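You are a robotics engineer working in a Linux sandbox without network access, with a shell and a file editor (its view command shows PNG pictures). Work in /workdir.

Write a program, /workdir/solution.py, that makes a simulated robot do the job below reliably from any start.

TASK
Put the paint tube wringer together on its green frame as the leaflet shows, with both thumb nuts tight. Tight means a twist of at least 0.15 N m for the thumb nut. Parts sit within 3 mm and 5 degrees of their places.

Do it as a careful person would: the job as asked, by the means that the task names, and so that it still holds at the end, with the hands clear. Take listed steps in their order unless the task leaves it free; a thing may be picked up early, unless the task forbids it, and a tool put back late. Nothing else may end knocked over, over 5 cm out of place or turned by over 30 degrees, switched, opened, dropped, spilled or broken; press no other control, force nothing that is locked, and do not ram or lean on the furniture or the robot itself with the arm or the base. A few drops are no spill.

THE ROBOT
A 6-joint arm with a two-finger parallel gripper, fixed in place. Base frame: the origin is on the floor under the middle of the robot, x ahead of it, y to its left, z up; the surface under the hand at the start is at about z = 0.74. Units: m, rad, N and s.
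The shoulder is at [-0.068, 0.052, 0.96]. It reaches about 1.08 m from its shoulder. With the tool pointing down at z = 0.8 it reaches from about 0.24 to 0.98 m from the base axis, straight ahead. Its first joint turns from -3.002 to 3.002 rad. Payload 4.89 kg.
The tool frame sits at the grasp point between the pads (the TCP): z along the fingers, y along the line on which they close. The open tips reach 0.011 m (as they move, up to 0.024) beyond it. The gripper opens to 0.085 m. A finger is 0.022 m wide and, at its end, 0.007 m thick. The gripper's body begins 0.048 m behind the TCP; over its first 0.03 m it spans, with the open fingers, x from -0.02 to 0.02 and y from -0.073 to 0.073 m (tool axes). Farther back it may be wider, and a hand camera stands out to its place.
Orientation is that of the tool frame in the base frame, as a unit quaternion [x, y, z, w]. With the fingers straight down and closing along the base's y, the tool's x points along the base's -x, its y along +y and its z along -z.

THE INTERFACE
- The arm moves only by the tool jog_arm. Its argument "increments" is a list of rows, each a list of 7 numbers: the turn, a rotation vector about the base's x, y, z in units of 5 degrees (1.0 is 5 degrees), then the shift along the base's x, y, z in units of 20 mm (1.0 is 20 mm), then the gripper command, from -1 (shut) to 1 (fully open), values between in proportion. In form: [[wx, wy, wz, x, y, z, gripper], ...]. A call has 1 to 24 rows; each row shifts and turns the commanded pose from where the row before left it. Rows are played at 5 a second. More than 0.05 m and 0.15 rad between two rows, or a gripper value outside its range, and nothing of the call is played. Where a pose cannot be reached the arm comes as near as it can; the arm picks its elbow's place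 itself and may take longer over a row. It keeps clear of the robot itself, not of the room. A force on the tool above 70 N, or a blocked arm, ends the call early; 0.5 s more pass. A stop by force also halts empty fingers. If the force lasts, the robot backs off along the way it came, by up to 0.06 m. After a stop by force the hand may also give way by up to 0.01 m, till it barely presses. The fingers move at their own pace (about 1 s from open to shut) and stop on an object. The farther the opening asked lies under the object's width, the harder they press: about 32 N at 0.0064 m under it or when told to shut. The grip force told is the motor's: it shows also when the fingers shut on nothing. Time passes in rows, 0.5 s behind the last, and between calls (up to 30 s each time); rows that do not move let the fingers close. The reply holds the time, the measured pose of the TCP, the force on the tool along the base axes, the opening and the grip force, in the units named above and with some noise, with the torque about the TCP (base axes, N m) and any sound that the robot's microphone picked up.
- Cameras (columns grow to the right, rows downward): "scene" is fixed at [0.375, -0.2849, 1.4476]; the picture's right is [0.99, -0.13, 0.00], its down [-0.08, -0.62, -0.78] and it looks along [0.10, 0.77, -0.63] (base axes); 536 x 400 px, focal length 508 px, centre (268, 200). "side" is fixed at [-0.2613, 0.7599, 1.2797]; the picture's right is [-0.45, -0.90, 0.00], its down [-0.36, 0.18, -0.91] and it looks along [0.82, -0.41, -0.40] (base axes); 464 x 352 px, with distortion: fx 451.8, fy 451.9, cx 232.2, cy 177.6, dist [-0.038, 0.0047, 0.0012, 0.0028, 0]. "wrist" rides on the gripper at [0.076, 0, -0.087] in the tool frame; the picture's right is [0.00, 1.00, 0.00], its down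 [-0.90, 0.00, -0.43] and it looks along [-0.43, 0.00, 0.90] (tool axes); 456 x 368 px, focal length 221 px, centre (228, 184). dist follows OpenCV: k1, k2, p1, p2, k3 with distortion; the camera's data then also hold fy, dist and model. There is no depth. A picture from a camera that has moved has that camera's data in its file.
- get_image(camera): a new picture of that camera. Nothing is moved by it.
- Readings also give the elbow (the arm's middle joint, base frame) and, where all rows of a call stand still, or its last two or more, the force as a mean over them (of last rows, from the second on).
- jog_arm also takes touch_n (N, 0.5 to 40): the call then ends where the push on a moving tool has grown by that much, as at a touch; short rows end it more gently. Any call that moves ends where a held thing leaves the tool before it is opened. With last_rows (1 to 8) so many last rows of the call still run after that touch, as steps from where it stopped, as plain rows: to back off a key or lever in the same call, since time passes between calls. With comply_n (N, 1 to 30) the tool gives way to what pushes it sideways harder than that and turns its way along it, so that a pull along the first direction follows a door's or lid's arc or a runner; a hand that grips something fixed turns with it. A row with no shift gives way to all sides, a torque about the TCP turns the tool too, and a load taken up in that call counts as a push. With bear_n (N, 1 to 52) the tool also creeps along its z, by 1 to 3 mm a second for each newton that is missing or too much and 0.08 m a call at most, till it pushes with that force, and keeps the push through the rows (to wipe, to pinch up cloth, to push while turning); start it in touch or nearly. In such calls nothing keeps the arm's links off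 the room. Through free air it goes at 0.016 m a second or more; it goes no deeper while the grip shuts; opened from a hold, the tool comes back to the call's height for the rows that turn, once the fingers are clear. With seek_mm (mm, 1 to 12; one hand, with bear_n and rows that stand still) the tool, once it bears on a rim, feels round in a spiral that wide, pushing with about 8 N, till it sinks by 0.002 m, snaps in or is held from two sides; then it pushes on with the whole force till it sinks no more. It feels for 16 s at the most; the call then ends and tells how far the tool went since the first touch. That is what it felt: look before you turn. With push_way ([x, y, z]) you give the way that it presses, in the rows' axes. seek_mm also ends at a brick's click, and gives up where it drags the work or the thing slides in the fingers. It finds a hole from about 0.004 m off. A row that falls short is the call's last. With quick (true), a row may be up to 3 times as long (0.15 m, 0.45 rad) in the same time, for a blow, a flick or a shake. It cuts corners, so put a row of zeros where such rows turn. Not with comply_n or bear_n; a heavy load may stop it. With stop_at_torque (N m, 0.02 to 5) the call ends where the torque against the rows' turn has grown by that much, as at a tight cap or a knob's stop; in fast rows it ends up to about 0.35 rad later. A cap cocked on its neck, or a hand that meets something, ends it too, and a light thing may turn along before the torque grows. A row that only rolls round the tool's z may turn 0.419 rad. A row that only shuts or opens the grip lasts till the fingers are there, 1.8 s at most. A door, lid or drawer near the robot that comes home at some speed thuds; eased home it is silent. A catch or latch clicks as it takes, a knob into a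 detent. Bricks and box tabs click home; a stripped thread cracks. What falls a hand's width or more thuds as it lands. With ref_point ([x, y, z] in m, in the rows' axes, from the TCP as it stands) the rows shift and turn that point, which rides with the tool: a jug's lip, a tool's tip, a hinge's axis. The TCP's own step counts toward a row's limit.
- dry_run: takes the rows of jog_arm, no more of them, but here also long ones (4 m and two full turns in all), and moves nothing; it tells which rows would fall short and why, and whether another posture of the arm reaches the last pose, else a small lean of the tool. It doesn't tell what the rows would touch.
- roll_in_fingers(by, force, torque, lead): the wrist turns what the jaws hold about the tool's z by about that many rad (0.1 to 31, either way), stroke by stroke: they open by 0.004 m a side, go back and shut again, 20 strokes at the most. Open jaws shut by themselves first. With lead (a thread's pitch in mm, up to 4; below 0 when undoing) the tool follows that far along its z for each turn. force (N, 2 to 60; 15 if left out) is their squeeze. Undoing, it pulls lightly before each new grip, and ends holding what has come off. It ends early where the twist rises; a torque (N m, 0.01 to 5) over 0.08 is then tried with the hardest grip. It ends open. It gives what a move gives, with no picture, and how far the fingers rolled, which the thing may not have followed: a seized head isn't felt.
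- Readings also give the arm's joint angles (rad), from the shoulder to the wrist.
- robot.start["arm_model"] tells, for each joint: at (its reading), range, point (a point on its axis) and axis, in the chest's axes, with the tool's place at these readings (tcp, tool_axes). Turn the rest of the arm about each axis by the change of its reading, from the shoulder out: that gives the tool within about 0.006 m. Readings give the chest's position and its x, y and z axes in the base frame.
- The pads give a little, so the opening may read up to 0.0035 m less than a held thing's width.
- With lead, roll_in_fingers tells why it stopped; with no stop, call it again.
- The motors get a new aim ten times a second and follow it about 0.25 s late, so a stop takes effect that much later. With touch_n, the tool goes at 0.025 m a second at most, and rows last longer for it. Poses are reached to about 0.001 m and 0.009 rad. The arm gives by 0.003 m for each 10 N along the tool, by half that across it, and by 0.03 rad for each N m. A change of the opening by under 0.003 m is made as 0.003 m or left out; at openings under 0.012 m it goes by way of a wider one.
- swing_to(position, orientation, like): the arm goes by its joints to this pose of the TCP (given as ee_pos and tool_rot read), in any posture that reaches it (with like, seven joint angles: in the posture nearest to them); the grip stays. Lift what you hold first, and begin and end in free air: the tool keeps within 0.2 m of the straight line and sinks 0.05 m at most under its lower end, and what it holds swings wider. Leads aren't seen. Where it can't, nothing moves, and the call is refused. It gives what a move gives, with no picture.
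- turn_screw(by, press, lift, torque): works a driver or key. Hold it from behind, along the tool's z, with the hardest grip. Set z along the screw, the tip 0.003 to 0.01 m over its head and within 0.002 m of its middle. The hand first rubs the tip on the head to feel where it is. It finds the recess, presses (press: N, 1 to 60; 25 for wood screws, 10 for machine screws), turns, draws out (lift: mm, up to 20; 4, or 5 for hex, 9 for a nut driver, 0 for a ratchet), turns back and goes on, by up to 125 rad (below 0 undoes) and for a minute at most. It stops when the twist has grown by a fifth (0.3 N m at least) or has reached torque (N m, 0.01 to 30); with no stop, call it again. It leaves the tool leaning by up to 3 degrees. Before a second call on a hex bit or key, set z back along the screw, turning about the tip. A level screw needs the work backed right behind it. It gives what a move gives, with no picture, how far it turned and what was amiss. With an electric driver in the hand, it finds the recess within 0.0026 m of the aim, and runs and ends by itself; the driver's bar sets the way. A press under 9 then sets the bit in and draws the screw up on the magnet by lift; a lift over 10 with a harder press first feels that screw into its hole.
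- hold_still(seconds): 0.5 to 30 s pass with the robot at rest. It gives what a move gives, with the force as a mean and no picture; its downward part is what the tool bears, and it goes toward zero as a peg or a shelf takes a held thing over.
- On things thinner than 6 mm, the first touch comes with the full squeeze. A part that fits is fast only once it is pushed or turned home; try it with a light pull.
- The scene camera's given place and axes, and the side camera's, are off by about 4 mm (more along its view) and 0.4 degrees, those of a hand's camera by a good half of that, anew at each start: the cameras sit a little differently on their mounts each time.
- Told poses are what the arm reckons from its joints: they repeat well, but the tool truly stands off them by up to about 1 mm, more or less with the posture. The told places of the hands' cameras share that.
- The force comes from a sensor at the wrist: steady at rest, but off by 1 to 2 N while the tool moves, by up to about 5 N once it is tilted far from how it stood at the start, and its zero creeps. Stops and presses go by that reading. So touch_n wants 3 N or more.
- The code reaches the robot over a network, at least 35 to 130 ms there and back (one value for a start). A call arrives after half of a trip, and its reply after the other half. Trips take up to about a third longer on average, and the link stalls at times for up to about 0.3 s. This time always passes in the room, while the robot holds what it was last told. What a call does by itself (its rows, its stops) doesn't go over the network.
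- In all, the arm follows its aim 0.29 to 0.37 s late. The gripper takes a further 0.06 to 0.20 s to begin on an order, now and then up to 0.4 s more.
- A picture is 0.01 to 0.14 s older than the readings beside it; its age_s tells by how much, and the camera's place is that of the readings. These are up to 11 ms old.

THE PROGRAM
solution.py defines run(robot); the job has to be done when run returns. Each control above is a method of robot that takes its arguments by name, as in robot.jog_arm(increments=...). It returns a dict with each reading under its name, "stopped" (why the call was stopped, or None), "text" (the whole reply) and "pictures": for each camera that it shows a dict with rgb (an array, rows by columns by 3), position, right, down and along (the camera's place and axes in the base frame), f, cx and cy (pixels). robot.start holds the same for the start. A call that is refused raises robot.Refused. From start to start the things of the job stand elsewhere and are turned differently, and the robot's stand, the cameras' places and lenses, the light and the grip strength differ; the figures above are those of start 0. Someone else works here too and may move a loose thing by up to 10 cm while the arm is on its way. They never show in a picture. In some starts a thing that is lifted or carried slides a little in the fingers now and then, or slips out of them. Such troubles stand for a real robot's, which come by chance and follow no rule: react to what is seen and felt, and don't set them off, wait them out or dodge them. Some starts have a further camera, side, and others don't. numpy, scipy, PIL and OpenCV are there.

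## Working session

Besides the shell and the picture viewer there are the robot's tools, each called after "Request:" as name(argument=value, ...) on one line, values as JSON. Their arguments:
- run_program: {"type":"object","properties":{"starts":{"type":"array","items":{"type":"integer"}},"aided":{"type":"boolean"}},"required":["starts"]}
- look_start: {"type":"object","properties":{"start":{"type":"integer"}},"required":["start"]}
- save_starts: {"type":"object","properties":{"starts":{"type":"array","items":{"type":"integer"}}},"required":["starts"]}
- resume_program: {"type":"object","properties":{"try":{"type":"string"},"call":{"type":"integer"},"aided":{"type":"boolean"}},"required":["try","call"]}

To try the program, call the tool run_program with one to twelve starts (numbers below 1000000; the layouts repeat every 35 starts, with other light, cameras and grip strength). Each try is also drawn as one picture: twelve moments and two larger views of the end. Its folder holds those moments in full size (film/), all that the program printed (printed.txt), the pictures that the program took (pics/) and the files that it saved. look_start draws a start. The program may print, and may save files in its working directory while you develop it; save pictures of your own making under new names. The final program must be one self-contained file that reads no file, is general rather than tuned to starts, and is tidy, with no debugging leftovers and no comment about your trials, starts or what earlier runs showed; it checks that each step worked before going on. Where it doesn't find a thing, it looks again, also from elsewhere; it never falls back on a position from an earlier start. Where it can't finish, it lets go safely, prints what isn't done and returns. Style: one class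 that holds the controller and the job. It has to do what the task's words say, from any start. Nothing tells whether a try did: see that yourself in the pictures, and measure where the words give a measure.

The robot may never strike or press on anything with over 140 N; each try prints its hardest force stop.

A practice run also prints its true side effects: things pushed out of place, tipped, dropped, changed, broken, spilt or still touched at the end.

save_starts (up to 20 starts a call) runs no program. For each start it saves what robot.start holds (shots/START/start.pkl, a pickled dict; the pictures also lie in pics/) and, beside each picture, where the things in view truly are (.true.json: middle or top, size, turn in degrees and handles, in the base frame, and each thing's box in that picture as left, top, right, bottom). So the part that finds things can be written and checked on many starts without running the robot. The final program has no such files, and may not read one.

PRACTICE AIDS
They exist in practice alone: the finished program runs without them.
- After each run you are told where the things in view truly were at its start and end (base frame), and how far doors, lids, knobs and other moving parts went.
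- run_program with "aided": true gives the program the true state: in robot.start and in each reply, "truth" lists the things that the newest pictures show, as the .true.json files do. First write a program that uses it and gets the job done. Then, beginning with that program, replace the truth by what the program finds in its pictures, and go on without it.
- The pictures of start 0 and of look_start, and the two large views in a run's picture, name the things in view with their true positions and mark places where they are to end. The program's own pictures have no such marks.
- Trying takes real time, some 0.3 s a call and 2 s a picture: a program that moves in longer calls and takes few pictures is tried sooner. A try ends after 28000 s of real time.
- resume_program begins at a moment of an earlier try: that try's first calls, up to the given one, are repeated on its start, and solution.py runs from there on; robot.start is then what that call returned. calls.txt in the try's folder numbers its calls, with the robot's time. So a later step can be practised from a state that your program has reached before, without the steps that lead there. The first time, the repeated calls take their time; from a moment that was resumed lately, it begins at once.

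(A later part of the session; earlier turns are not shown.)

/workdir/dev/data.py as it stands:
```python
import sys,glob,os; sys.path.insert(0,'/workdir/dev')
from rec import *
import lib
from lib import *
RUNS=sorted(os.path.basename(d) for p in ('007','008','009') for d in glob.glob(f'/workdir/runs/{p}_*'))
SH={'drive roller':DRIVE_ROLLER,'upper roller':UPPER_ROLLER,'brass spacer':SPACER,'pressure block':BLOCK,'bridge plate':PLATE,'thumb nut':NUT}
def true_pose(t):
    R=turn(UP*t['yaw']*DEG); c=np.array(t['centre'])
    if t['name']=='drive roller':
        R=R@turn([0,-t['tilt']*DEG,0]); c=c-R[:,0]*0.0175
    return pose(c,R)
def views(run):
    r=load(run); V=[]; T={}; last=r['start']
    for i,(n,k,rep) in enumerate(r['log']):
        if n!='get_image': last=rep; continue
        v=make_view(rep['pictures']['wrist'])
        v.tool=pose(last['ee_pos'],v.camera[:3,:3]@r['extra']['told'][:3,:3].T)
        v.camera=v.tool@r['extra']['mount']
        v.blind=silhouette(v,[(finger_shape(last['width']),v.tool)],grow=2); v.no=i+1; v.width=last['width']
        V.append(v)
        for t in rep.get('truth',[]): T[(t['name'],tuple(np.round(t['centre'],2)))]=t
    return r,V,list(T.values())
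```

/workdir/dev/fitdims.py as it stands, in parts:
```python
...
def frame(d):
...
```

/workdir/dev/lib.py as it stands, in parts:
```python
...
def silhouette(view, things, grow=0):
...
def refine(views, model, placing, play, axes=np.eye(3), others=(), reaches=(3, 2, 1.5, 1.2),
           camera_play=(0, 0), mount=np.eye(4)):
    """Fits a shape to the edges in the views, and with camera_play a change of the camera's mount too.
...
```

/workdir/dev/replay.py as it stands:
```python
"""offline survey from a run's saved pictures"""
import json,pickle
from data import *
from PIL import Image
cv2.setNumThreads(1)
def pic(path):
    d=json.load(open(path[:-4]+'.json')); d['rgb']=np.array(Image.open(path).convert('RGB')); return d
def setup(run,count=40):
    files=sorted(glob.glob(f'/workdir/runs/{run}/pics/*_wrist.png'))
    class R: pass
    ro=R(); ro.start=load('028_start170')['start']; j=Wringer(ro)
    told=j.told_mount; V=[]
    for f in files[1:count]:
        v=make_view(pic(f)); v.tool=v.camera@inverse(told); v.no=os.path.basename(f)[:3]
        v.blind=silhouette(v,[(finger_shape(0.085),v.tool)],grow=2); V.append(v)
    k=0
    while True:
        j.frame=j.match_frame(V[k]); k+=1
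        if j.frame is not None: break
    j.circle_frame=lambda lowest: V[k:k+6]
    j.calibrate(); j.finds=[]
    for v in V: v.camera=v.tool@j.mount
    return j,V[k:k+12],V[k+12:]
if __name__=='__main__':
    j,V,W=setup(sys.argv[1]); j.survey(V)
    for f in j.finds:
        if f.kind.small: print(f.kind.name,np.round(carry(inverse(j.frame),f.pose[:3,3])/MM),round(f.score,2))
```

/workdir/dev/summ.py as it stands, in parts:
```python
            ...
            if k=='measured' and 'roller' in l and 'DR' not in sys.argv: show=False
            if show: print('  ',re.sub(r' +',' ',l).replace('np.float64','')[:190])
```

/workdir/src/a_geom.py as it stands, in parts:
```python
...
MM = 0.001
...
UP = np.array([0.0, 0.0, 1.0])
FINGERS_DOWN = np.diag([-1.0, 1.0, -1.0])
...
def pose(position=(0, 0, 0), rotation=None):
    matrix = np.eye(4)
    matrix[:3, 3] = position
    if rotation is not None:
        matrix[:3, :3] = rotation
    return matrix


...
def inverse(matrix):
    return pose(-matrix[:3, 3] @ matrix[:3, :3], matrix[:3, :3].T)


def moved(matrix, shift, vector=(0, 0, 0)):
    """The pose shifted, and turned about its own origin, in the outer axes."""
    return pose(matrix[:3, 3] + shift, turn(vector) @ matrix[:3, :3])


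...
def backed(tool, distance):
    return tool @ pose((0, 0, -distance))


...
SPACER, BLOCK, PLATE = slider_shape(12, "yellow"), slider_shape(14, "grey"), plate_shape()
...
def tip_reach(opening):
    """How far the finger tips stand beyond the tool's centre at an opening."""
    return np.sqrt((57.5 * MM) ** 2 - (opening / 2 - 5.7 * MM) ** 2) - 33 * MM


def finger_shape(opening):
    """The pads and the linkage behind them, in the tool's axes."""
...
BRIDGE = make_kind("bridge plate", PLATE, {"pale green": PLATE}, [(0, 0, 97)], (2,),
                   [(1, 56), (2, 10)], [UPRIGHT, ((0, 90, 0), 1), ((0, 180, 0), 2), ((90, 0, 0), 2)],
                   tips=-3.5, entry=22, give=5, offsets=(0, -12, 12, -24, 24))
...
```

Request:
run_program(starts=[1027,1028,1029,1030,1031,1032,1033,1034,1035,1036,1037,1038], aided=false)

```text
start 1027: the program ran to its end; ended at 1012 s after 306 calls; force stops 0; side effects: none; picture: runs/031_start1027/film.png
truly, at the start (base frame, m): drive roller middle [0.627, 0.393, 0.757], turned 127.0 degrees; upper roller middle [0.865, 0.405, 0.753], turned -129.0 degrees; brass spacer middle [0.435, 0.609, 0.746], turned 13.0 degrees; pressure block middle [0.694, 0.657, 0.747], turned -61.0 degrees; brass spacer middle [0.594, 0.832, 0.746], turned 69.0 degrees; pressure block middle [0.735, 0.595, 0.747], turned 124.0 degrees; bridge plate middle [0.473, 0.464, 0.745], turned 35.0 degrees; thumb nut middle [0.542, 0.708, 0.748], turned 69.0 degrees; thumb nut middle [0.431, 0.684, 0.748], turned 150.0 degrees
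truly, at the end (base frame, m): drive roller middle [0.62, 0.61, 0.782], turned -45.0 degrees; upper roller middle [0.608, 0.622, 0.81], turned 135.0 degrees; brass spacer middle [0.576, 0.654, 0.796], turned -45.0 degrees; pressure block middle [0.576, 0.654, 0.825], turned -45.0 degrees; brass spacer middle [0.64, 0.59, 0.796], turned 135.0 degrees; bridge plate middle [0.608, 0.623, 0.838], turned -45.0 degrees; thumb nut middle [0.564, 0.641, 0.851], turned 119.0 degrees; thumb nut middle [0.653, 0.603, 0.851], turned 96.0 degrees; roller rest middle [0.742, 0.474, 0.753], turned -45.0 degrees; leaflet middle [0.856, 0.799, 0.873], turned -47.0 degrees

start 1028: the program ran to its end; ended at 870 s after 252 calls; force stops 0; side effects: none; picture: runs/031_start1028/film.png
truly, at the start (base frame, m): drive roller middle [0.934, 0.264, 0.757], turned -102.0 degrees; upper roller middle [0.844, 0.562, 0.753], turned -118.0 degrees; brass spacer middle [0.55, 0.339, 0.746], turned 128.0 degrees; pressure block middle [0.437, 0.629, 0.747], turned -106.0 degrees; brass spacer middle [0.521, 0.713, 0.746], turned -127.0 degrees; pressure block middle [0.623, 0.338, 0.747], turned 18.0 degrees; bridge plate middle [0.611, 0.435, 0.745], turned 26.0 degrees; thumb nut middle [0.791, 0.642, 0.748], turned 146.0 degrees; thumb nut middle [0.469, 0.504, 0.748], turned 177.0 degrees; teal colour block middle [0.343, 0.739, 0.748], turned -39.0 degrees
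truly, at the end (base frame, m): drive roller middle [0.727, 0.504, 0.782], turned -45.0 degrees; upper roller middle [0.714, 0.516, 0.81], turned -45.0 degrees; brass spacer middle [0.746, 0.484, 0.796], turned 135.0 degrees; pressure block middle [0.746, 0.484, 0.825], turned -45.0 degrees; brass spacer middle [0.682, 0.548, 0.796], turned 135.0 degrees; pressure block middle [0.682, 0.548, 0.825], turned 135.0 degrees; bridge plate middle [0.714, 0.516, 0.838], turned -45.0 degrees; thumb nut middle [0.67, 0.535, 0.851], turned 111.0 degrees; thumb nut middle [0.759, 0.497, 0.851], turned 133.0 degrees; roller rest middle [0.849, 0.368, 0.753], turned -45.0 degrees; leaflet middle [0.881, 0.778, 0.873], turned -43.0 degrees

start 1029: the program ran to its end; ended at 877 s after 261 calls; force stops 0; side effects: none; picture: runs/031_start1029/film.png
truly, at the start (base frame, m): drive roller middle [0.533, -0.66, 0.757], turned 85.0 degrees; upper roller middle [0.673, -0.336, 0.753], turned -79.0 degrees; brass spacer middle [0.571, -0.241, 0.746], turned -176.0 degrees; pressure block middle [0.575, -0.315, 0.747], turned -9.0 degrees; brass spacer middle [0.447, -0.457, 0.746], turned -138.0 degrees; pressure block middle [0.797, -0.288, 0.747], turned -30.0 degrees; bridge plate middle [0.874, -0.303, 0.745], turned -91.0 degrees; thumb nut middle [0.757, -0.437, 0.748], turned 123.0 degrees; thumb nut middle [0.543, -0.415, 0.748], turned -141.0 degrees
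truly, at the end (base frame, m): drive roller middle [0.67, -0.507, 0.782], turned -90.0 degrees; upper roller middle [0.67, -0.49, 0.81], turned -90.0 degrees; brass spacer middle [0.67, -0.535, 0.796], turned -89.0 degrees; pressure block middle [0.67, -0.445, 0.825], turned 90.0 degrees; brass spacer middle [0.67, -0.445, 0.796], turned -90.0 degrees; pressure block middle [0.67, -0.535, 0.825], turned -90.0 degrees; bridge plate middle [0.67, -0.49, 0.838], turned -90.0 degrees; thumb nut middle [0.652, -0.445, 0.851], turned 73.0 degrees; thumb nut middle [0.688, -0.535, 0.851], turned -172.0 degrees; leaflet middle [0.915, -0.608, 0.873], turned -87.0 degrees; roller rest middle [0.66, -0.69, 0.753], turned -90.0 degrees

start 1030: the program ran to its end; ended at 849 s after 242 calls; force stops 0; side effects: none; picture: runs/031_start1030/film.png
truly, at the start (base frame, m): drive roller middle [0.338, -0.534, 0.757], turned 108.0 degrees; upper roller middle [0.566, -0.527, 0.754], turned 10.0 degrees; brass spacer middle [0.701, -0.411, 0.746], turned -161.0 degrees; pressure block middle [0.396, -0.267, 0.747], turned -80.0 degrees; brass spacer middle [0.428, -0.511, 0.746], turned -172.0 degrees; pressure block middle [0.707, -0.273, 0.747], turned 109.0 degrees; bridge plate middle [0.535, -0.3, 0.745], turned -117.0 degrees; thumb nut middle [0.571, -0.134, 0.748], turned -157.0 degrees; thumb nut middle [0.768, -0.224, 0.748], turned 127.0 degrees; teal colour block middle [0.515, -0.02, 0.748], turned -84.0 degrees; red colour block middle [0.6, -0.02, 0.748], turned -84.0 degrees; knurled knob middle [0.505, 0.09, 0.748], turned -90.0 degrees
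truly, at the end (base frame, m): drive roller middle [0.62, -0.458, 0.782], turned -90.0 degrees; upper roller middle [0.62, -0.44, 0.81], turned -90.0 degrees; brass spacer middle [0.62, -0.395, 0.796], turned -90.0 degrees; pressure block middle [0.62, -0.485, 0.825], turned -90.0 degrees; brass spacer middle [0.62, -0.485, 0.796], turned -90.0 degrees; pressure block middle [0.62, -0.395, 0.825], turned 90.0 degrees; bridge plate middle [0.62, -0.44, 0.838], turned 90.0 degrees; thumb nut middle [0.638, -0.485, 0.851], turned 149.0 degrees; thumb nut middle [0.602, -0.395, 0.851], turned 77.0 degrees; roller rest middle [0.61, -0.64, 0.753], turned -90.0 degrees; leaflet middle [0.887, -0.537, 0.873], turned -77.0 degrees

start 1031: the program ran to its end; ended at 950 s after 264 calls; force stops 0; side effects: none; picture: runs/031_start1031/film.png
truly, at the start (base frame, m): drive roller middle [0.752, -0.241, 0.757], turned 56.0 degrees; upper roller middle [0.518, -0.176, 0.753], turned 83.0 degrees; brass spacer middle [0.637, 0.011, 0.746], turned -88.0 degrees; pressure block middle [0.701, -0.065, 0.747], turned 170.0 degrees; brass spacer middle [0.628, -0.051, 0.746], turned 146.0 degrees; pressure block middle [0.585, -0.173, 0.747], turned 111.0 degrees; bridge plate middle [0.723, 0.041, 0.745], turned 77.0 degrees; thumb nut middle [0.564, -0.053, 0.748], turned -85.0 degrees; thumb nut middle [0.631, 0.114, 0.748], turned -78.0 degrees
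truly, at the end (base frame, m): drive roller middle [0.67, -0.209, 0.782], turned -90.0 degrees; upper roller middle [0.67, -0.19, 0.81], turned 90.0 degrees; brass spacer middle [0.67, -0.235, 0.796], turned -90.0 degrees; pressure block middle [0.67, -0.145, 0.825], turned -90.0 degrees; brass spacer middle [0.67, -0.145, 0.796], turned -90.0 degrees; pressure block middle [0.67, -0.235, 0.825], turned 90.0 degrees; bridge plate middle [0.67, -0.19, 0.838], turned -90.0 degrees; thumb nut middle [0.652, -0.145, 0.851], turned -103.0 degrees; thumb nut middle [0.688, -0.235, 0.851], turned -131.0 degrees; roller rest middle [0.66, -0.39, 0.753], turned -90.0 degrees; leaflet middle [0.932, -0.169, 0.873], turned -92.0 degrees

start 1032: the program ran to its end; ended at 953 s after 284 calls; force stops 0; side effects: none; picture: runs/031_start1032/film.png
truly, at the start (base frame, m): drive roller middle [0.675, 0.216, 0.757], turned -173.0 degrees; upper roller middle [0.844, 0.532, 0.753], turned 62.0 degrees; brass spacer middle [0.6, 0.5, 0.746], turned -113.0 degrees; pressure block middle [0.679, 0.393, 0.747], turned -41.0 degrees; brass spacer middle [0.665, 0.708, 0.746], turned 172.0 degrees; pressure block middle [0.724, 0.326, 0.747], turned 92.0 degrees; bridge plate middle [0.547, 0.399, 0.745], turned 148.0 degrees; thumb nut middle [0.509, 0.635, 0.748], turned -154.0 degrees; thumb nut middle [0.582, 0.567, 0.748], turned -159.0 degrees; roller rest middle [0.849, 0.368, 0.753], turned -45.0 degrees
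truly, at the end (base frame, m): drive roller middle [0.727, 0.503, 0.782], turned -45.0 degrees; upper roller middle [0.715, 0.516, 0.81], turned -45.0 degrees; brass spacer middle [0.682, 0.548, 0.796], turned -45.0 degrees; pressure block middle [0.682, 0.548, 0.825], turned -45.0 degrees; brass spacer middle [0.746, 0.484, 0.796], turned 135.0 degrees; pressure block middle [0.746, 0.484, 0.825], turned 135.0 degrees; bridge plate middle [0.726, 0.467, 0.838], turned 142.0 degrees; thumb nut middle [0.759, 0.497, 0.851], turned -171.0 degrees; thumb nut middle [0.67, 0.535, 0.851], turned -158.0 degrees; roller rest middle [0.849, 0.368, 0.753], turned -45.0 degrees; leaflet middle [0.952, 0.689, 0.873], turned -44.0 degrees

start 1033: the program ran to its end; ended at 1079 s after 348 calls; force stops 0; side effects: none; picture: runs/031_start1033/film.png
truly, at the start (base frame, m): drive roller middle [0.771, 0.395, 0.764], turned -21.0 degrees; upper roller middle [0.805, 0.581, 0.753], turned 157.0 degrees; brass spacer middle [0.569, 0.447, 0.746], turned 128.0 degrees; pressure block middle [0.324, 0.587, 0.747], turned -69.0 degrees; brass spacer middle [0.561, 0.528, 0.746], turned 110.0 degrees; pressure block middle [0.339, 0.649, 0.747], turned -44.0 degrees; bridge plate middle [0.455, 0.397, 0.745], turned -67.0 degrees; thumb nut middle [0.679, 0.505, 0.748], turned 88.0 degrees; thumb nut middle [0.693, 0.696, 0.748], turned -126.0 degrees
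truly, at the end (base frame, m): drive roller middle [0.621, 0.609, 0.782], turned -45.0 degrees; upper roller middle [0.609, 0.621, 0.81], turned 135.0 degrees; brass spacer middle [0.64, 0.59, 0.796], turned -45.0 degrees; pressure block middle [0.64, 0.59, 0.825], turned -45.0 degrees; brass spacer middle [0.576, 0.654, 0.796], turned 135.0 degrees; pressure block middle [0.576, 0.654, 0.825], turned -45.0 degrees; bridge plate middle [0.609, 0.622, 0.838], turned 135.0 degrees; thumb nut middle [0.653, 0.603, 0.851], turned 22.0 degrees; thumb nut middle [0.564, 0.641, 0.851], turned 3.0 degrees; leaflet middle [0.773, 0.842, 0.873], turned -47.0 degrees; roller rest middle [0.767, 0.434, 0.753], turned -21.0 degrees

start 1034: the program ran to its end; ended at 876 s after 259 calls; force stops 0; side effects: none; picture: runs/031_start1034/film.png
truly, at the start (base frame, m): drive roller middle [0.758, 0.243, 0.758], turned -79.0 degrees; upper roller middle [0.808, 0.443, 0.753], turned 28.0 degrees; brass spacer middle [0.506, 0.341, 0.746], turned -156.0 degrees; pressure block middle [0.54, 0.603, 0.747], turned -25.0 degrees; brass spacer middle [0.633, 0.581, 0.746], turned -126.0 degrees; pressure block middle [0.704, 0.549, 0.747], turned -92.0 degrees; bridge plate middle [0.555, 0.256, 0.745], turned 91.0 degrees; thumb nut middle [0.374, 0.456, 0.748], turned -178.0 degrees; thumb nut middle [0.477, 0.568, 0.748], turned -39.0 degrees
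truly, at the end (base frame, m): drive roller middle [0.62, 0.469, 0.782], turned -45.0 degrees; upper roller middle [0.608, 0.481, 0.81], turned -45.0 degrees; brass spacer middle [0.64, 0.449, 0.796], turned 135.0 degrees; pressure block middle [0.576, 0.513, 0.825], turned -45.0 degrees; brass spacer middle [0.576, 0.513, 0.796], turned -45.0 degrees; pressure block middle [0.64, 0.449, 0.825], turned -45.0 degrees; bridge plate middle [0.608, 0.482, 0.838], turned -45.0 degrees; thumb nut middle [0.652, 0.462, 0.851], turned 123.0 degrees; thumb nut middle [0.563, 0.5, 0.851], turned -73.0 degrees; roller rest middle [0.701, 0.343, 0.753], turned -56.0 degrees; leaflet middle [0.833, 0.676, 0.873], turned -41.0 degrees

start 1035: the program ran to its end; ended at 955 s after 291 calls; force stops 0; side effects: none; picture: runs/031_start1035/film.png
truly, at the start (base frame, m): drive roller middle [0.754, 0.206, 0.757], turned -43.0 degrees; upper roller middle [0.635, 0.43, 0.763], turned -168.0 degrees; brass spacer middle [0.518, 0.385, 0.746], turned 149.0 degrees; pressure block middle [0.62, 0.581, 0.747], turned -37.0 degrees; brass spacer middle [0.745, 0.655, 0.746], turned -48.0 degrees; pressure block middle [0.845, 0.386, 0.747], turned 150.0 degrees; bridge plate middle [0.618, 0.466, 0.745], turned -43.0 degrees; thumb nut middle [0.517, 0.591, 0.748], turned -60.0 degrees; thumb nut middle [0.837, 0.461, 0.748], turned 54.0 degrees
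truly, at the end (base frame, m): drive roller middle [0.727, 0.503, 0.782], turned -45.0 degrees; upper roller middle [0.715, 0.515, 0.81], turned 135.0 degrees; brass spacer middle [0.746, 0.484, 0.796], turned 135.0 degrees; pressure block middle [0.682, 0.548, 0.825], turned -45.0 degrees; brass spacer middle [0.683, 0.548, 0.796], turned -45.0 degrees; pressure block middle [0.746, 0.484, 0.825], turned 135.0 degrees; bridge plate middle [0.715, 0.516, 0.838], turned -45.0 degrees; thumb nut middle [0.67, 0.535, 0.851], turned -96.0 degrees; thumb nut middle [0.759, 0.497, 0.851], turned 17.0 degrees; roller rest middle [0.766, 0.309, 0.753], turned -53.0 degrees; leaflet middle [0.879, 0.748, 0.873], turned -38.0 degrees

start 1036: the program ran to its end; ended at 873 s after 252 calls; force stops 0; side effects: none; picture: runs/031_start1036/film.png
truly, at the start (base frame, m): drive roller middle [0.49, -0.753, 0.757], turned 21.0 degrees; upper roller middle [0.631, -0.621, 0.753], turned 51.0 degrees; brass spacer middle [0.551, -0.452, 0.746], turned -6.0 degrees; pressure block middle [0.688, -0.455, 0.747], turned -7.0 degrees; brass spacer middle [0.716, -0.502, 0.746], turned -135.0 degrees; pressure block middle [0.752, -0.254, 0.747], turned -28.0 degrees; bridge plate middle [0.28, -0.562, 0.745], turned 123.0 degrees; thumb nut middle [0.509, -0.363, 0.748], turned 121.0 degrees; thumb nut middle [0.686, -0.391, 0.748], turned 46.0 degrees; teal colour block middle [0.774, -0.166, 0.748], turned -129.0 degrees; knurled knob middle [0.845, -0.081, 0.748], turned -135.0 degrees; red colour block middle [0.834, -0.226, 0.748], turned -129.0 degrees
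truly, at the end (base frame, m): drive roller middle [0.539, -0.551, 0.782], turned -135.0 degrees; upper roller middle [0.551, -0.538, 0.81], turned 45.0 degrees; brass spacer middle [0.584, -0.505, 0.796], turned 45.0 degrees; pressure block middle [0.583, -0.505, 0.825], turned 45.0 degrees; brass spacer middle [0.52, -0.569, 0.796], turned -135.0 degrees; pressure block middle [0.52, -0.569, 0.825], turned 45.0 degrees; bridge plate middle [0.551, -0.538, 0.838], turned 45.0 degrees; thumb nut middle [0.571, -0.493, 0.851], turned 98.0 degrees; thumb nut middle [0.532, -0.582, 0.851], turned -3.0 degrees; roller rest middle [0.403, -0.672, 0.753], turned -135.0 degrees; leaflet middle [0.79, -0.7, 0.873], turned -132.0 degrees

start 1037: the program ran to its end; ended at 879 s after 260 calls; force stops 0; side effects: none; picture: runs/031_start1037/film.png
truly, at the start (base frame, m): drive roller middle [0.705, 0.359, 0.764], turned -30.0 degrees; upper roller middle [0.494, 0.413, 0.753], turned -95.0 degrees; brass spacer middle [0.391, 0.593, 0.746], turned 34.0 degrees; pressure block middle [0.484, 0.723, 0.747], turned 151.0 degrees; brass spacer middle [0.577, 0.674, 0.746], turned -101.0 degrees; pressure block middle [0.672, 0.515, 0.747], turned -9.0 degrees; bridge plate middle [0.372, 0.479, 0.745], turned 11.0 degrees; thumb nut middle [0.417, 0.831, 0.748], turned -51.0 degrees; thumb nut middle [0.464, 0.643, 0.748], turned 166.0 degrees
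truly, at the end (base frame, m): drive roller middle [0.551, 0.539, 0.782], turned -45.0 degrees; upper roller middle [0.538, 0.551, 0.81], turned 135.0 degrees; brass spacer middle [0.506, 0.584, 0.796], turned 135.0 degrees; pressure block middle [0.506, 0.583, 0.825], turned 135.0 degrees; brass spacer middle [0.569, 0.52, 0.796], turned -45.0 degrees; bridge plate middle [0.538, 0.552, 0.838], turned -45.0 degrees; thumb nut middle [0.582, 0.532, 0.851], turned -103.0 degrees; thumb nut middle [0.493, 0.571, 0.851], turned -166.0 degrees; roller rest middle [0.708, 0.399, 0.753], turned -30.0 degrees; leaflet middle [0.705, 0.764, 0.873], turned -48.0 degrees

start 1038: the program ran to its end; ended at 852 s after 242 calls; force stops 0; side effects: none; picture: runs/031_start1038/film.png
truly, at the start (base frame, m): drive roller middle [0.81, 0.163, 0.757], turned -130.0 degrees; upper roller middle [0.726, 0.398, 0.753], turned -155.0 degrees; brass spacer middle [0.584, 0.522, 0.746], turned -157.0 degrees; pressure block middle [0.476, 0.387, 0.747], turned -124.0 degrees; brass spacer middle [0.592, 0.589, 0.746], turned -162.0 degrees; pressure block middle [0.764, 0.576, 0.747], turned -44.0 degrees; bridge plate middle [0.484, 0.531, 0.745], turned -133.0 degrees; thumb nut middle [0.421, 0.594, 0.748], turned -6.0 degrees; thumb nut middle [0.71, 0.639, 0.748], turned 59.0 degrees
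truly, at the end (base frame, m): drive roller middle [0.691, 0.469, 0.782], turned -45.0 degrees; upper roller middle [0.679, 0.481, 0.81], turned 135.0 degrees; brass spacer middle [0.647, 0.513, 0.796], turned 135.0 degrees; pressure block middle [0.71, 0.449, 0.825], turned -45.0 degrees; brass spacer middle [0.71, 0.449, 0.796], turned -45.0 degrees; pressure block middle [0.647, 0.513, 0.825], turned -45.0 degrees; bridge plate middle [0.679, 0.48, 0.838], turned 135.0 degrees; thumb nut middle [0.723, 0.462, 0.851], turned -54.0 degrees; thumb nut middle [0.634, 0.5, 0.851], turned 38.0 degrees; roller rest middle [0.813, 0.332, 0.753], turned -45.0 degrees; leaflet middle [0.846, 0.704, 0.873], turned -44.0 degrees
```

View /workdir/runs/031_start1032/film.png

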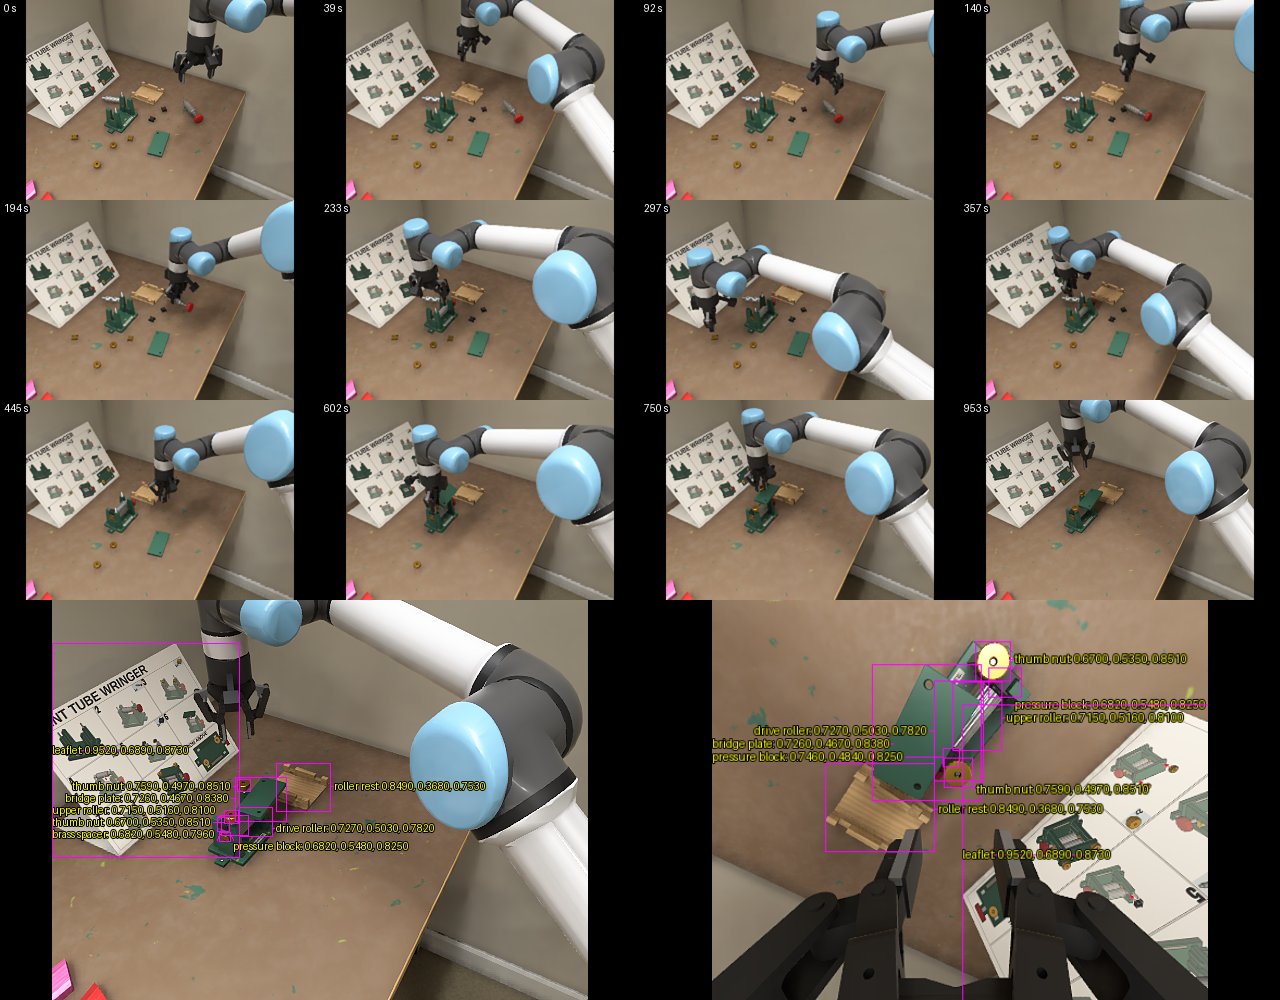

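```bash
cd /workdir && ls runs/031_start1032/pics | grep png | tr '\n' ' '; echo; sed -n '175,290p' runs/031_start1032/calls.txt | awk '{printf "%s:%s:%s ", $1,$2,substr($4,1,4)}'; ls runs/031_start1032/film
```

```text
000_scene.png 000_side.png 000_wrist.png 002_wrist.png 005_wrist.png 007_wrist.png 010_wrist.png 012_wrist.png 015_wrist.png 017_wrist.png 020_wrist.png 022_wrist.png 025_wrist.png 027_wrist.png 030_wrist.png 032_wrist.png 035_wrist.png 037_wrist.png 040_wrist.png 042_wrist.png 045_wrist.png 057_wrist.png 059_wrist.png 062_wrist.png 064_wrist.png 067_wrist.png 069_wrist.png 071_wrist.png 074_wrist.png 082_wrist.png 088_wrist.png 090_wrist.png 092_wrist.png 095_wrist.png 097_wrist.png 099_wrist.png 103_wrist.png 105_wrist.png 107_wrist.png 110_wrist.png 113_wrist.png 120_wrist.png 123_wrist.png 129_wrist.png 132_wrist.png 139_wrist.png 145_wrist.png 152_wrist.png 154_wrist.png 156_wrist.png 158_wrist.png 160_wrist.png 163_wrist.png 170_wrist.png 172_wrist.png 185_wrist.png 188_wrist.png 195_wrist.png 197_wrist.png 204_wrist.png 209_wrist.png 211_wrist.png 219_wrist.png 222_wrist.png 227_wrist.png 229_wrist.png 237_wrist.png 240_wrist.png 250_wrist.png 252_wrist.png 259_wrist.png 261_wrist.png 269_wrist.png 280_wrist.png 282_wrist.png 289_wrist.png 293_wrist.png 300_wrist.png 310_wrist.png 322_wrist.png 
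175:421.5:jog_ 176:421.5:get_ 177:423.2:jog_ 178:426.3:jog_ 179:428.1:jog_ 180:430.2:jog_ 181:430.3:get_ 182:434.9:jog_ 183:434.9:get_ 184:436.8:jog_ 185:439.3:jog_ 186:441.2:jog_ 187:443.0:jog_ 188:444.9:jog_ 189:448.1:jog_ 190:448.1:get_ 191:450.3:jog_ 192:451.8:jog_ 193:451.8:get_ 194:453.4:jog_ 195:456.6:jog_ 196:458.6:jog_ 197:460.7:jog_ 198:460.7:get_ 199:465.0:jog_ 200:465.1:get_ 201:467.2:jog_ 202:469.8:jog_ 203:471.5:jog_ 204:473.3:jog_ 205:475.2:jog_ 206:479.7:jog_ 207:479.7:get_ 208:481.5:jog_ 209:482.9:jog_ 210:482.9:get_ 211:484.7:jog_ 212:486.0:jog_ 213:487.4:jog_ 214:488.8:jog_ 215:491.5:jog_ 216:494.2:jog_ 217:496.6:jog_ 218:499.0:jog_ 219:499.0:get_ 220:503.0:jog_ 221:503.1:get_ 222:504.8:jog_ 223:507.3:jog_ 224:509.1:jog_ 225:510.8:jog_ 226:512.8:jog_ 227:515.6:jog_ 228:515.6:get_ 229:517.3:jog_ 230:517.3:get_ 231:519.0:jog_ 232:520.3:jog_ 233:521.7:jog_ 234:523.9:jog_ 235:525.3:jog_ 236:527.2:jog_ 237:527.2:get_ 238:528.8:jog_ 239:530.6:jog_ 240:533.5:jog_ 241:601.8:roll 242:666.8:roll 243:712.1:roll 244:714.3:jog_ 245:714.3:get_ 246:718.3:jog_ 247:718.4:get_ 248:720.0:jog_ 249:722.5:jog_ 250:724.3:jog_ 251:726.0:jog_ 252:728.0:jog_ 253:733.2:jog_ 254:733.3:get_ 255:735.0:jog_ 256:736.3:jog_ 257:737.7:jog_ 258:737.7:get_ 259:739.3:jog_ 260:740.7:jog_ 261:742.0:jog_ 262:743.4:jog_ 263:744.7:jog_ 264:746.1:jog_ 265:746.1:get_ 266:747.7:jog_ 267:749.1:jog_ 268:750.4:jog_ 269:751.9:jog_ 270:758.7:jog_ 271:759.6:jog_ 272:761.1:jog_ 273:763.3:jog_ 274:763.3:get_ 275:764.9:jog_ 276:766.7:jog_ 277:768.0:jog_ 278:770.8:jog_ 279:837.4:roll 280:902.1:roll 281:948.4:roll 282:950.5:jog_ 283:950.6:get_ 284:953.4:jog_ 00_0s.png
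01_39s.png
02_92s.png
03_140s.png
04_194s.png
05_233s.png
06_297s.png
07_357s.png
08_445s.png
09_602s.png
10_750s.png
11_953s.png
```

```bash
cd /workdir && cat > dev/mont.py <<'E'
import sys,cv2,numpy as np
run,nos,cols=sys.argv[1],sys.argv[2].split(','),int(sys.argv[3])
T=[]
for n in nos:
    im=cv2.imread(f'/workdir/runs/{run}/pics/{int(n):03d}_wrist.png'); cv2.putText(im,n,(4,18),0,0.6,(0,255,255),1); T.append(im)
while len(T)%cols: T.append(T[0]*0)
cv2.imwrite('/workdir/v/m.png',np.vstack([np.hstack(T[k:k+cols]) for k in range(0,len(T),cols)]))
E
python3 dev/mont.py 031_start1032 219,222,227,229,237,240,250,252,259 3
```

```text
(no output)
```

View /workdir/v/m.png

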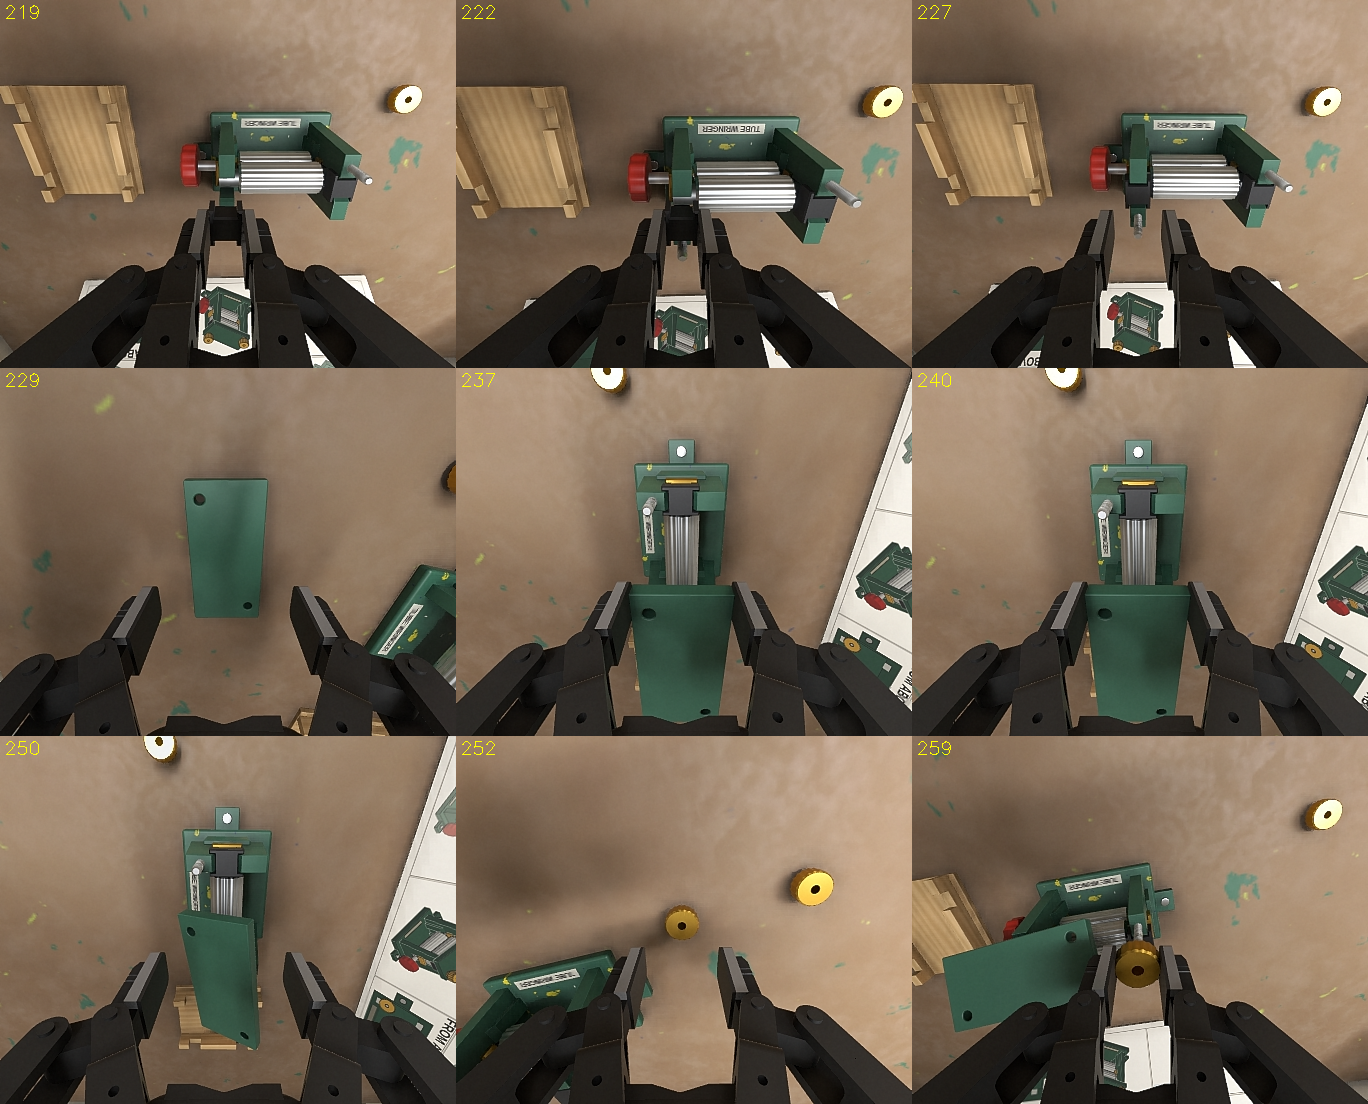

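```bash
cd /workdir && python3 - <<'E'
import re,glob,collections,numpy as np
H=collections.defaultdict(list); G=collections.defaultdict(list)
for f in sorted(glob.glob('runs/0[12]*/notes.txt')):
    run=f.split('/')[1]
    if run<'019' or run=='028_start154': continue
    kind=None
    for l in open(f):
        m=re.match(r'\[(\d+)\] grip (\w+ \w+)',l)
        if m: kind=m[2]
        m=re.match(r'\[(\d+)\] hold ([\d.]+)',l)
        if m: G[kind].append((float(m[2]),run,m[1]))
        m=re.match(r'\[(\d+)\] height (\w+ \w+) \[(.*?)\] \[(.*?)\]',l)
        if m: H[m[2]].append((max(map(float,m[3].split())),run,m[1],m[3],m[4]))
for k,v in G.items(): print('hold',k,len(v),np.percentile([x[0] for x in v],[1,5,25,50,90]).round(2),sorted(v)[:5])
for k,v in H.items(): print('height',k,len(v),np.percentile([x[0] for x in v],[1,5,25,50,90]).round(2),sorted(v)[:3])
E
cat > dev/t17.py <<'E'
from replay import *
j,V,W=setup('031_start1032',99)
by={int(v.no):v for v in W}
for no in (237,240):
    v=by[no]; v.blind=silhouette(v,[(finger_shape(0.055),v.tool)],grow=2)
    g=inverse(backed(pose(UP*BRIDGE.tips,FINGERS_DOWN),tip_reach(0.056)))
    print(no,[(s,round(refine([v],PLATE,v.tool@moved(g,(s*MM,0,0)),(2,0.5,0.3,0,0.5,0.5),v.tool[:3,:3]).share,2)) for s in range(-60,61,4)])
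v=by[250]
print([round(refine([v],PLATE,moved(j.frame@BRIDGE.seats[0],UP*r*MM),(0.5,0.5,2,0,0,1),others=j.fixtures,reaches=(2,1.5,1.2)).share,2) for r in (0,3,6)])
E
cd dev; python3 t17.py | sed 's/np.float64//g'
```

```text
hold drive roller 86 [0.42 0.45 0.49 0.55 0.65] [(0.41, '026_start131', '47'), (0.42, '026_start125', '43'), (0.42, '026_start125', '81'), (0.43, '019_start1', '106'), (0.45, '027_start120', '44')]
hold brass spacer 176 [0.42 0.47 0.56 0.64 0.71] [(0.39, '026_start125', '129'), (0.41, '027_start155', '677'), (0.42, '021_start19', '117'), (0.42, '028_start141', '132'), (0.43, '026_start125', '131')]
hold pressure block 156 [0.54 0.56 0.61 0.66 0.72] [(0.48, '022_start54', '251'), (0.53, '026_start126', '174'), (0.54, '026_start125', '266'), (0.54, '026_start125', '268'), (0.54, '026_start131', '145')]
hold bridge plate 74 [0.36 0.78 0.83 0.87 0.91] [(0.33, '021_start19', '234'), (0.37, '021_start19', '232'), (0.77, '019_start1', '453'), (0.77, '026_start131', '175'), (0.78, '026_start155', '160')]
hold thumb nut 150 [0.48 0.51 0.56 0.6  0.69] [(0.44, '026_start126', '254'), (0.46, '019_start1', '506'), (0.5, '026_start125', '396'), (0.5, '027_start120', '635'), (0.5, '028_start141', '540')]
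hold upper roller 243 [0.3  0.36 0.47 0.52 0.62] [(0.25, '025_start120', '1133'), (0.28, '025_start120', '1147'), (0.3, '025_start120', '1140'), (0.3, '025_start120', '1156'), (0.3, '027_start155', '346')]
height drive roller 41 [0.46 0.51 0.59 0.67 0.72] [(0.46, '026_start131', '53', '0.46 0.44 0.42', '0.3 1.6 5.6'), (0.47, '026_start125', '89', '0.47 0.46 0.4 ', '0.7 1.6 4.1'), (0.51, '026_start126', '52', '0.51 0.45 0.41', '-2.   2.9  4.5')]
height brass spacer 83 [0.59 0.68 0.72 0.76 0.85] [(0.51, '019_start1', '292', '0.51 0.48 0.39', '-0.6  2.9  6.3'), (0.61, '026_start129', '81', '0.59 0.61 0.59', '-0.2  3.   4.5'), (0.62, '026_start133', '93', '0.61 0.62 0.59', '0.8 3.  5.4')]
height pressure block 76 [0.6  0.62 0.7  0.73 0.78] [(0.59, '019_start1', '438', '0.59 0.55 0.49', '0.9 1.7 5.1'), (0.61, '021_start17', '177', '0.61 0.42 0.43', '-0.2  4.5  5.1'), (0.61, '026_start131', '150', '0.61 0.5  0.51', '-0.4  4.7  5.3')]
height bridge plate 37 [0.67 0.69 0.75 0.78 0.83] [(0.67, '027_start155', '791', '0.62 0.67 0.5 ', '-0.1  1.7  4.8'), (0.68, '021_start25', '222', '0.63 0.68 0.52', '0.4 1.4 7. '), (0.69, '027_start120', '602', '0.65 0.69 0.64', '-0.2  2.6  2.9')]
height thumb nut 148 [0.52 0.55 0.64 0.71 0.78] [(0.47, '026_start126', '271', '0.47 0.27 0.28', '-1.4  1.1  7.3'), (0.51, '019_start1', '523', '0.51 0.4  0.35', '-1.2  0.8  7.3'), (0.53, '021_start19', '336', '0.53 0.22 0.34', '-1.8  3.2  6.4')]
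height upper roller 38 [0.41 0.52 0.59 0.63 0.69] [(0.35, '025_start120', '1201', '0.33 0.35 0.3 ', '-1.   2.1  4.4'), (0.51, '026_start125', '202', '0.36 0.51 0.49', '-0.4  4.7  5.9'), (0.52, '026_start126', '140', '0.43 0.52 0.51', '0.3 2.1 6. ')]Traceback (most recent call last):
  File "/workdir/dev/t17.py", line 1, in <module>
    from replay import *
  File "/workdir/dev/replay.py", line 3, in <module>
    from data import *
  File "/workdir/dev/data.py", line 2, in <module>
    from rec import *
  File "/workdir/dev/rec.py", line 3, in <module>
    from mont import mont
  File "/workdir/dev/mont.py", line 2, in <module>
    run,nos,cols=sys.argv[1],sys.argv[2].split(','),int(sys.argv[3])
                 ~~~~~~~~^^^
IndexError: list index out of range
```

```bash
cd /workdir/dev && mv mont.py pics.py && cat rec.py && cat > mont.py <<'E'
import cv2,numpy as np
def mont(images,labels=None,cols=3,scale=1,out='/workdir/v/m.png'):
    T=[]
    for k,im in enumerate(images):
        im=cv2.resize(np.uint8(im)[...,::-1].copy(),None,fx=scale,fy=scale)
        if labels: cv2.putText(im,str(labels[k]),(4,18),0,0.6,(0,255,255),1)
        T.append(im)
    while len(T)%cols: T.append(T[0]*0)
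    cv2.imwrite(out,np.vstack([np.hstack(T[k:k+cols]) for k in range(0,len(T),cols)]))
E
grep -n "mont(" *.py | head; awk -F'[][]' '$2>=222 && $2<=245' ../runs/021_start19/notes.txt | cut -c1-170;  python3 t17.py | sed 's/np.float64//g'
```

```text
import pickle,glob,sys,numpy as np
sys.path.insert(0,'/workdir/dev'); sys.path.insert(0,'/workdir')
from mont import mont
np.set_printoptions(suppress=True,precision=2,linewidth=200)
def load(run): return pickle.load(open(f'/workdir/runs/{run}/rec.pkl','rb'))
def pics(rec): return [(i+1,r['pictures']['wrist']) for i,(n,k,r) in enumerate(rec['log']) if n=='get_image' and 'wrist' in r['pictures']]
if __name__=='__main__':
    P=pics(load(sys.argv[1])); sel=eval(sys.argv[2]) if len(sys.argv)>2 else None
    if sel: P=[p for p in P if p[0] in sel]
    crop=eval(sys.argv[5]) if len(sys.argv)>5 else (0,0,456,368)
    mont([p['rgb'][crop[1]:crop[3],crop[0]:crop[2]].copy() for _,p in P],int(sys.argv[3]) if len(sys.argv)>3 else 4,'/workdir/v/m.png',float(sys.argv[4]) if len(sys.argv)>4 else 0.8,[i for i,_ in P])
cm.py:6:mont(out,4,'../v/m.png',0.95)
det2.py:20:  mont(out[:24],6,'../v/m.png',1,lab)
fit2.py:41:mont(ims,4,'v/m.png')
fitdims.py:92:    mont([overlay(V[i],m,np.linalg.inv(V[i].told@H)@T,3.6,(148,75,308,265)) for i in (0,3,4,14,15,7)],3,'v/m.png')
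inhand.py:13:mont(out,4,'../v/m.png',0.8,lab)
mont.py:2:def mont(images,labels=None,cols=3,scale=1,out='/workdir/v/m.png'):
near.py:27:mont(out,4,'../v/m.png')
near2.py:12:mont(out[:8],4,'../v/m.png',1,lab)
rec.py:11:    mont([p['rgb'][crop[1]:crop[3],crop[0]:crop[2]].copy() for _,p in P],int(sys.argv[3]) if len(sys.argv)>3 else 4,'/workdir/v/m.png',float(sys.argv[4]) if len(sys.argv)>4 else 0.8,[i for i,_ in P])
t1.py:13:mont(ims,3,'/workdir/v/m.png',1.0,[0,1,2])
[223] height pressure block [0.71 0.38 0.42] [-0.7  4.6  5.1]
[223] grip bridge plate 8 tilt 0 regrips 0 gap 13.3 width 0.056
[225] sight bridge plate 0.71 [-1.  -0.3  0.1] 0
[227] down [0.5 0.2 0.1] [-0.5, 0.0, 1.1]
[228] closed 0.056 27.0 [-0.9, 0.1, 1.1]
[232] hold 0.37 [-0.2 -0.2 16.6] [ 0.2 -0.2  0. ] [-0.  -8.9 -0.4]
[232] line up: frame 0.78 [-0.19  0.12 -0.01] off [ 0.6 -2.6 -8.7]
[234] hold 0.33 [ 0.3 -0.1 16.7] [0.5 0.1 0.1] [ 0.   0.2 -0.2]
[234] line up: frame 0.83 [-0.26 -0.46 -0.  ] off [-0.3 -0.6  0.2]
[238] insert bridge plate 0 short 8.0 [-0.   0.1] [-0.2, 0.1, 1.1] [0.02, -0.12, 0.01]
[239] seek None [0.0011, -0.0014, -0.0028]
[240] insert bridge plate sought short 4.6 [-0.9  1.3] [1.1, 4.0, 1.5] [0.05, -0.12, 0.22]
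[243] height bridge plate [0.71 0.73 0.54] [0.9 1.5 5.9]
[243] grip thumb nut 5 tilt 0 regrips 0 gap 13.2 width 0.026000000000000002
[245] sight thumb nut 0.8 [-0. -0. -0.] 0
frame match 0.81 0.75
label [0.   0.98]
frame [712.8 517.  740.2] -44.91 share 0.78 mount [ 76.14   1.44 -83.05] [-0.32  0.27 -0.07]
237 [(-60, (0.6)), (-56, (0.85)), (-52, (0.85)), (-48, (0.57)), (-44, (0.46)), (-40, (0.33)), (-36, (0.42)), (-32, (0.31)), (-28, (0.31)), (-24, (0.29)), (-20, (0.27)), (-16, (0.26)), (-12, (0.3)), (-8, (0.26)), (-4, (0.23)), (0, (0.29)), (4, (0.26)), (8, (0.21)), (12, (0.32)), (16, (0.12)), (20, (0.13)), (24, (0.07)), (28, (0.06)), (32, (0.05)), (36, (0.02)), (40, (0.04)), (44, (0.03)), (48, (0.08)), (52, (0.09)), (56, (0.02)), (60, (0.21))]
240 [(-60, (0.65)), (-56, (0.85)), (-52, (0.84)), (-48, (0.59)), (-44, (0.45)), (-40, (0.39)), (-36, (0.41)), (-32, (0.31)), (-28, (0.31)), (-24, (0.28)), (-20, (0.28)), (-16, (0.29)), (-12, (0.35)), (-8, (0.29)), (-4, (0.24)), (0, (0.28)), (4, (0.23)), (8, (0.23)), (12, (0.21)), (16, (0.12)), (20, (0.16)), (24, (0.06)), (28, (0.06)), (32, (0.05)), (36, (0.02)), (40, (0.02)), (44, (0.04)), (48, (0.07)), (52, (0.11)), (56, (0.03)), (60, (0.26))]
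[(0.41), (0.41), (0.33)]
```

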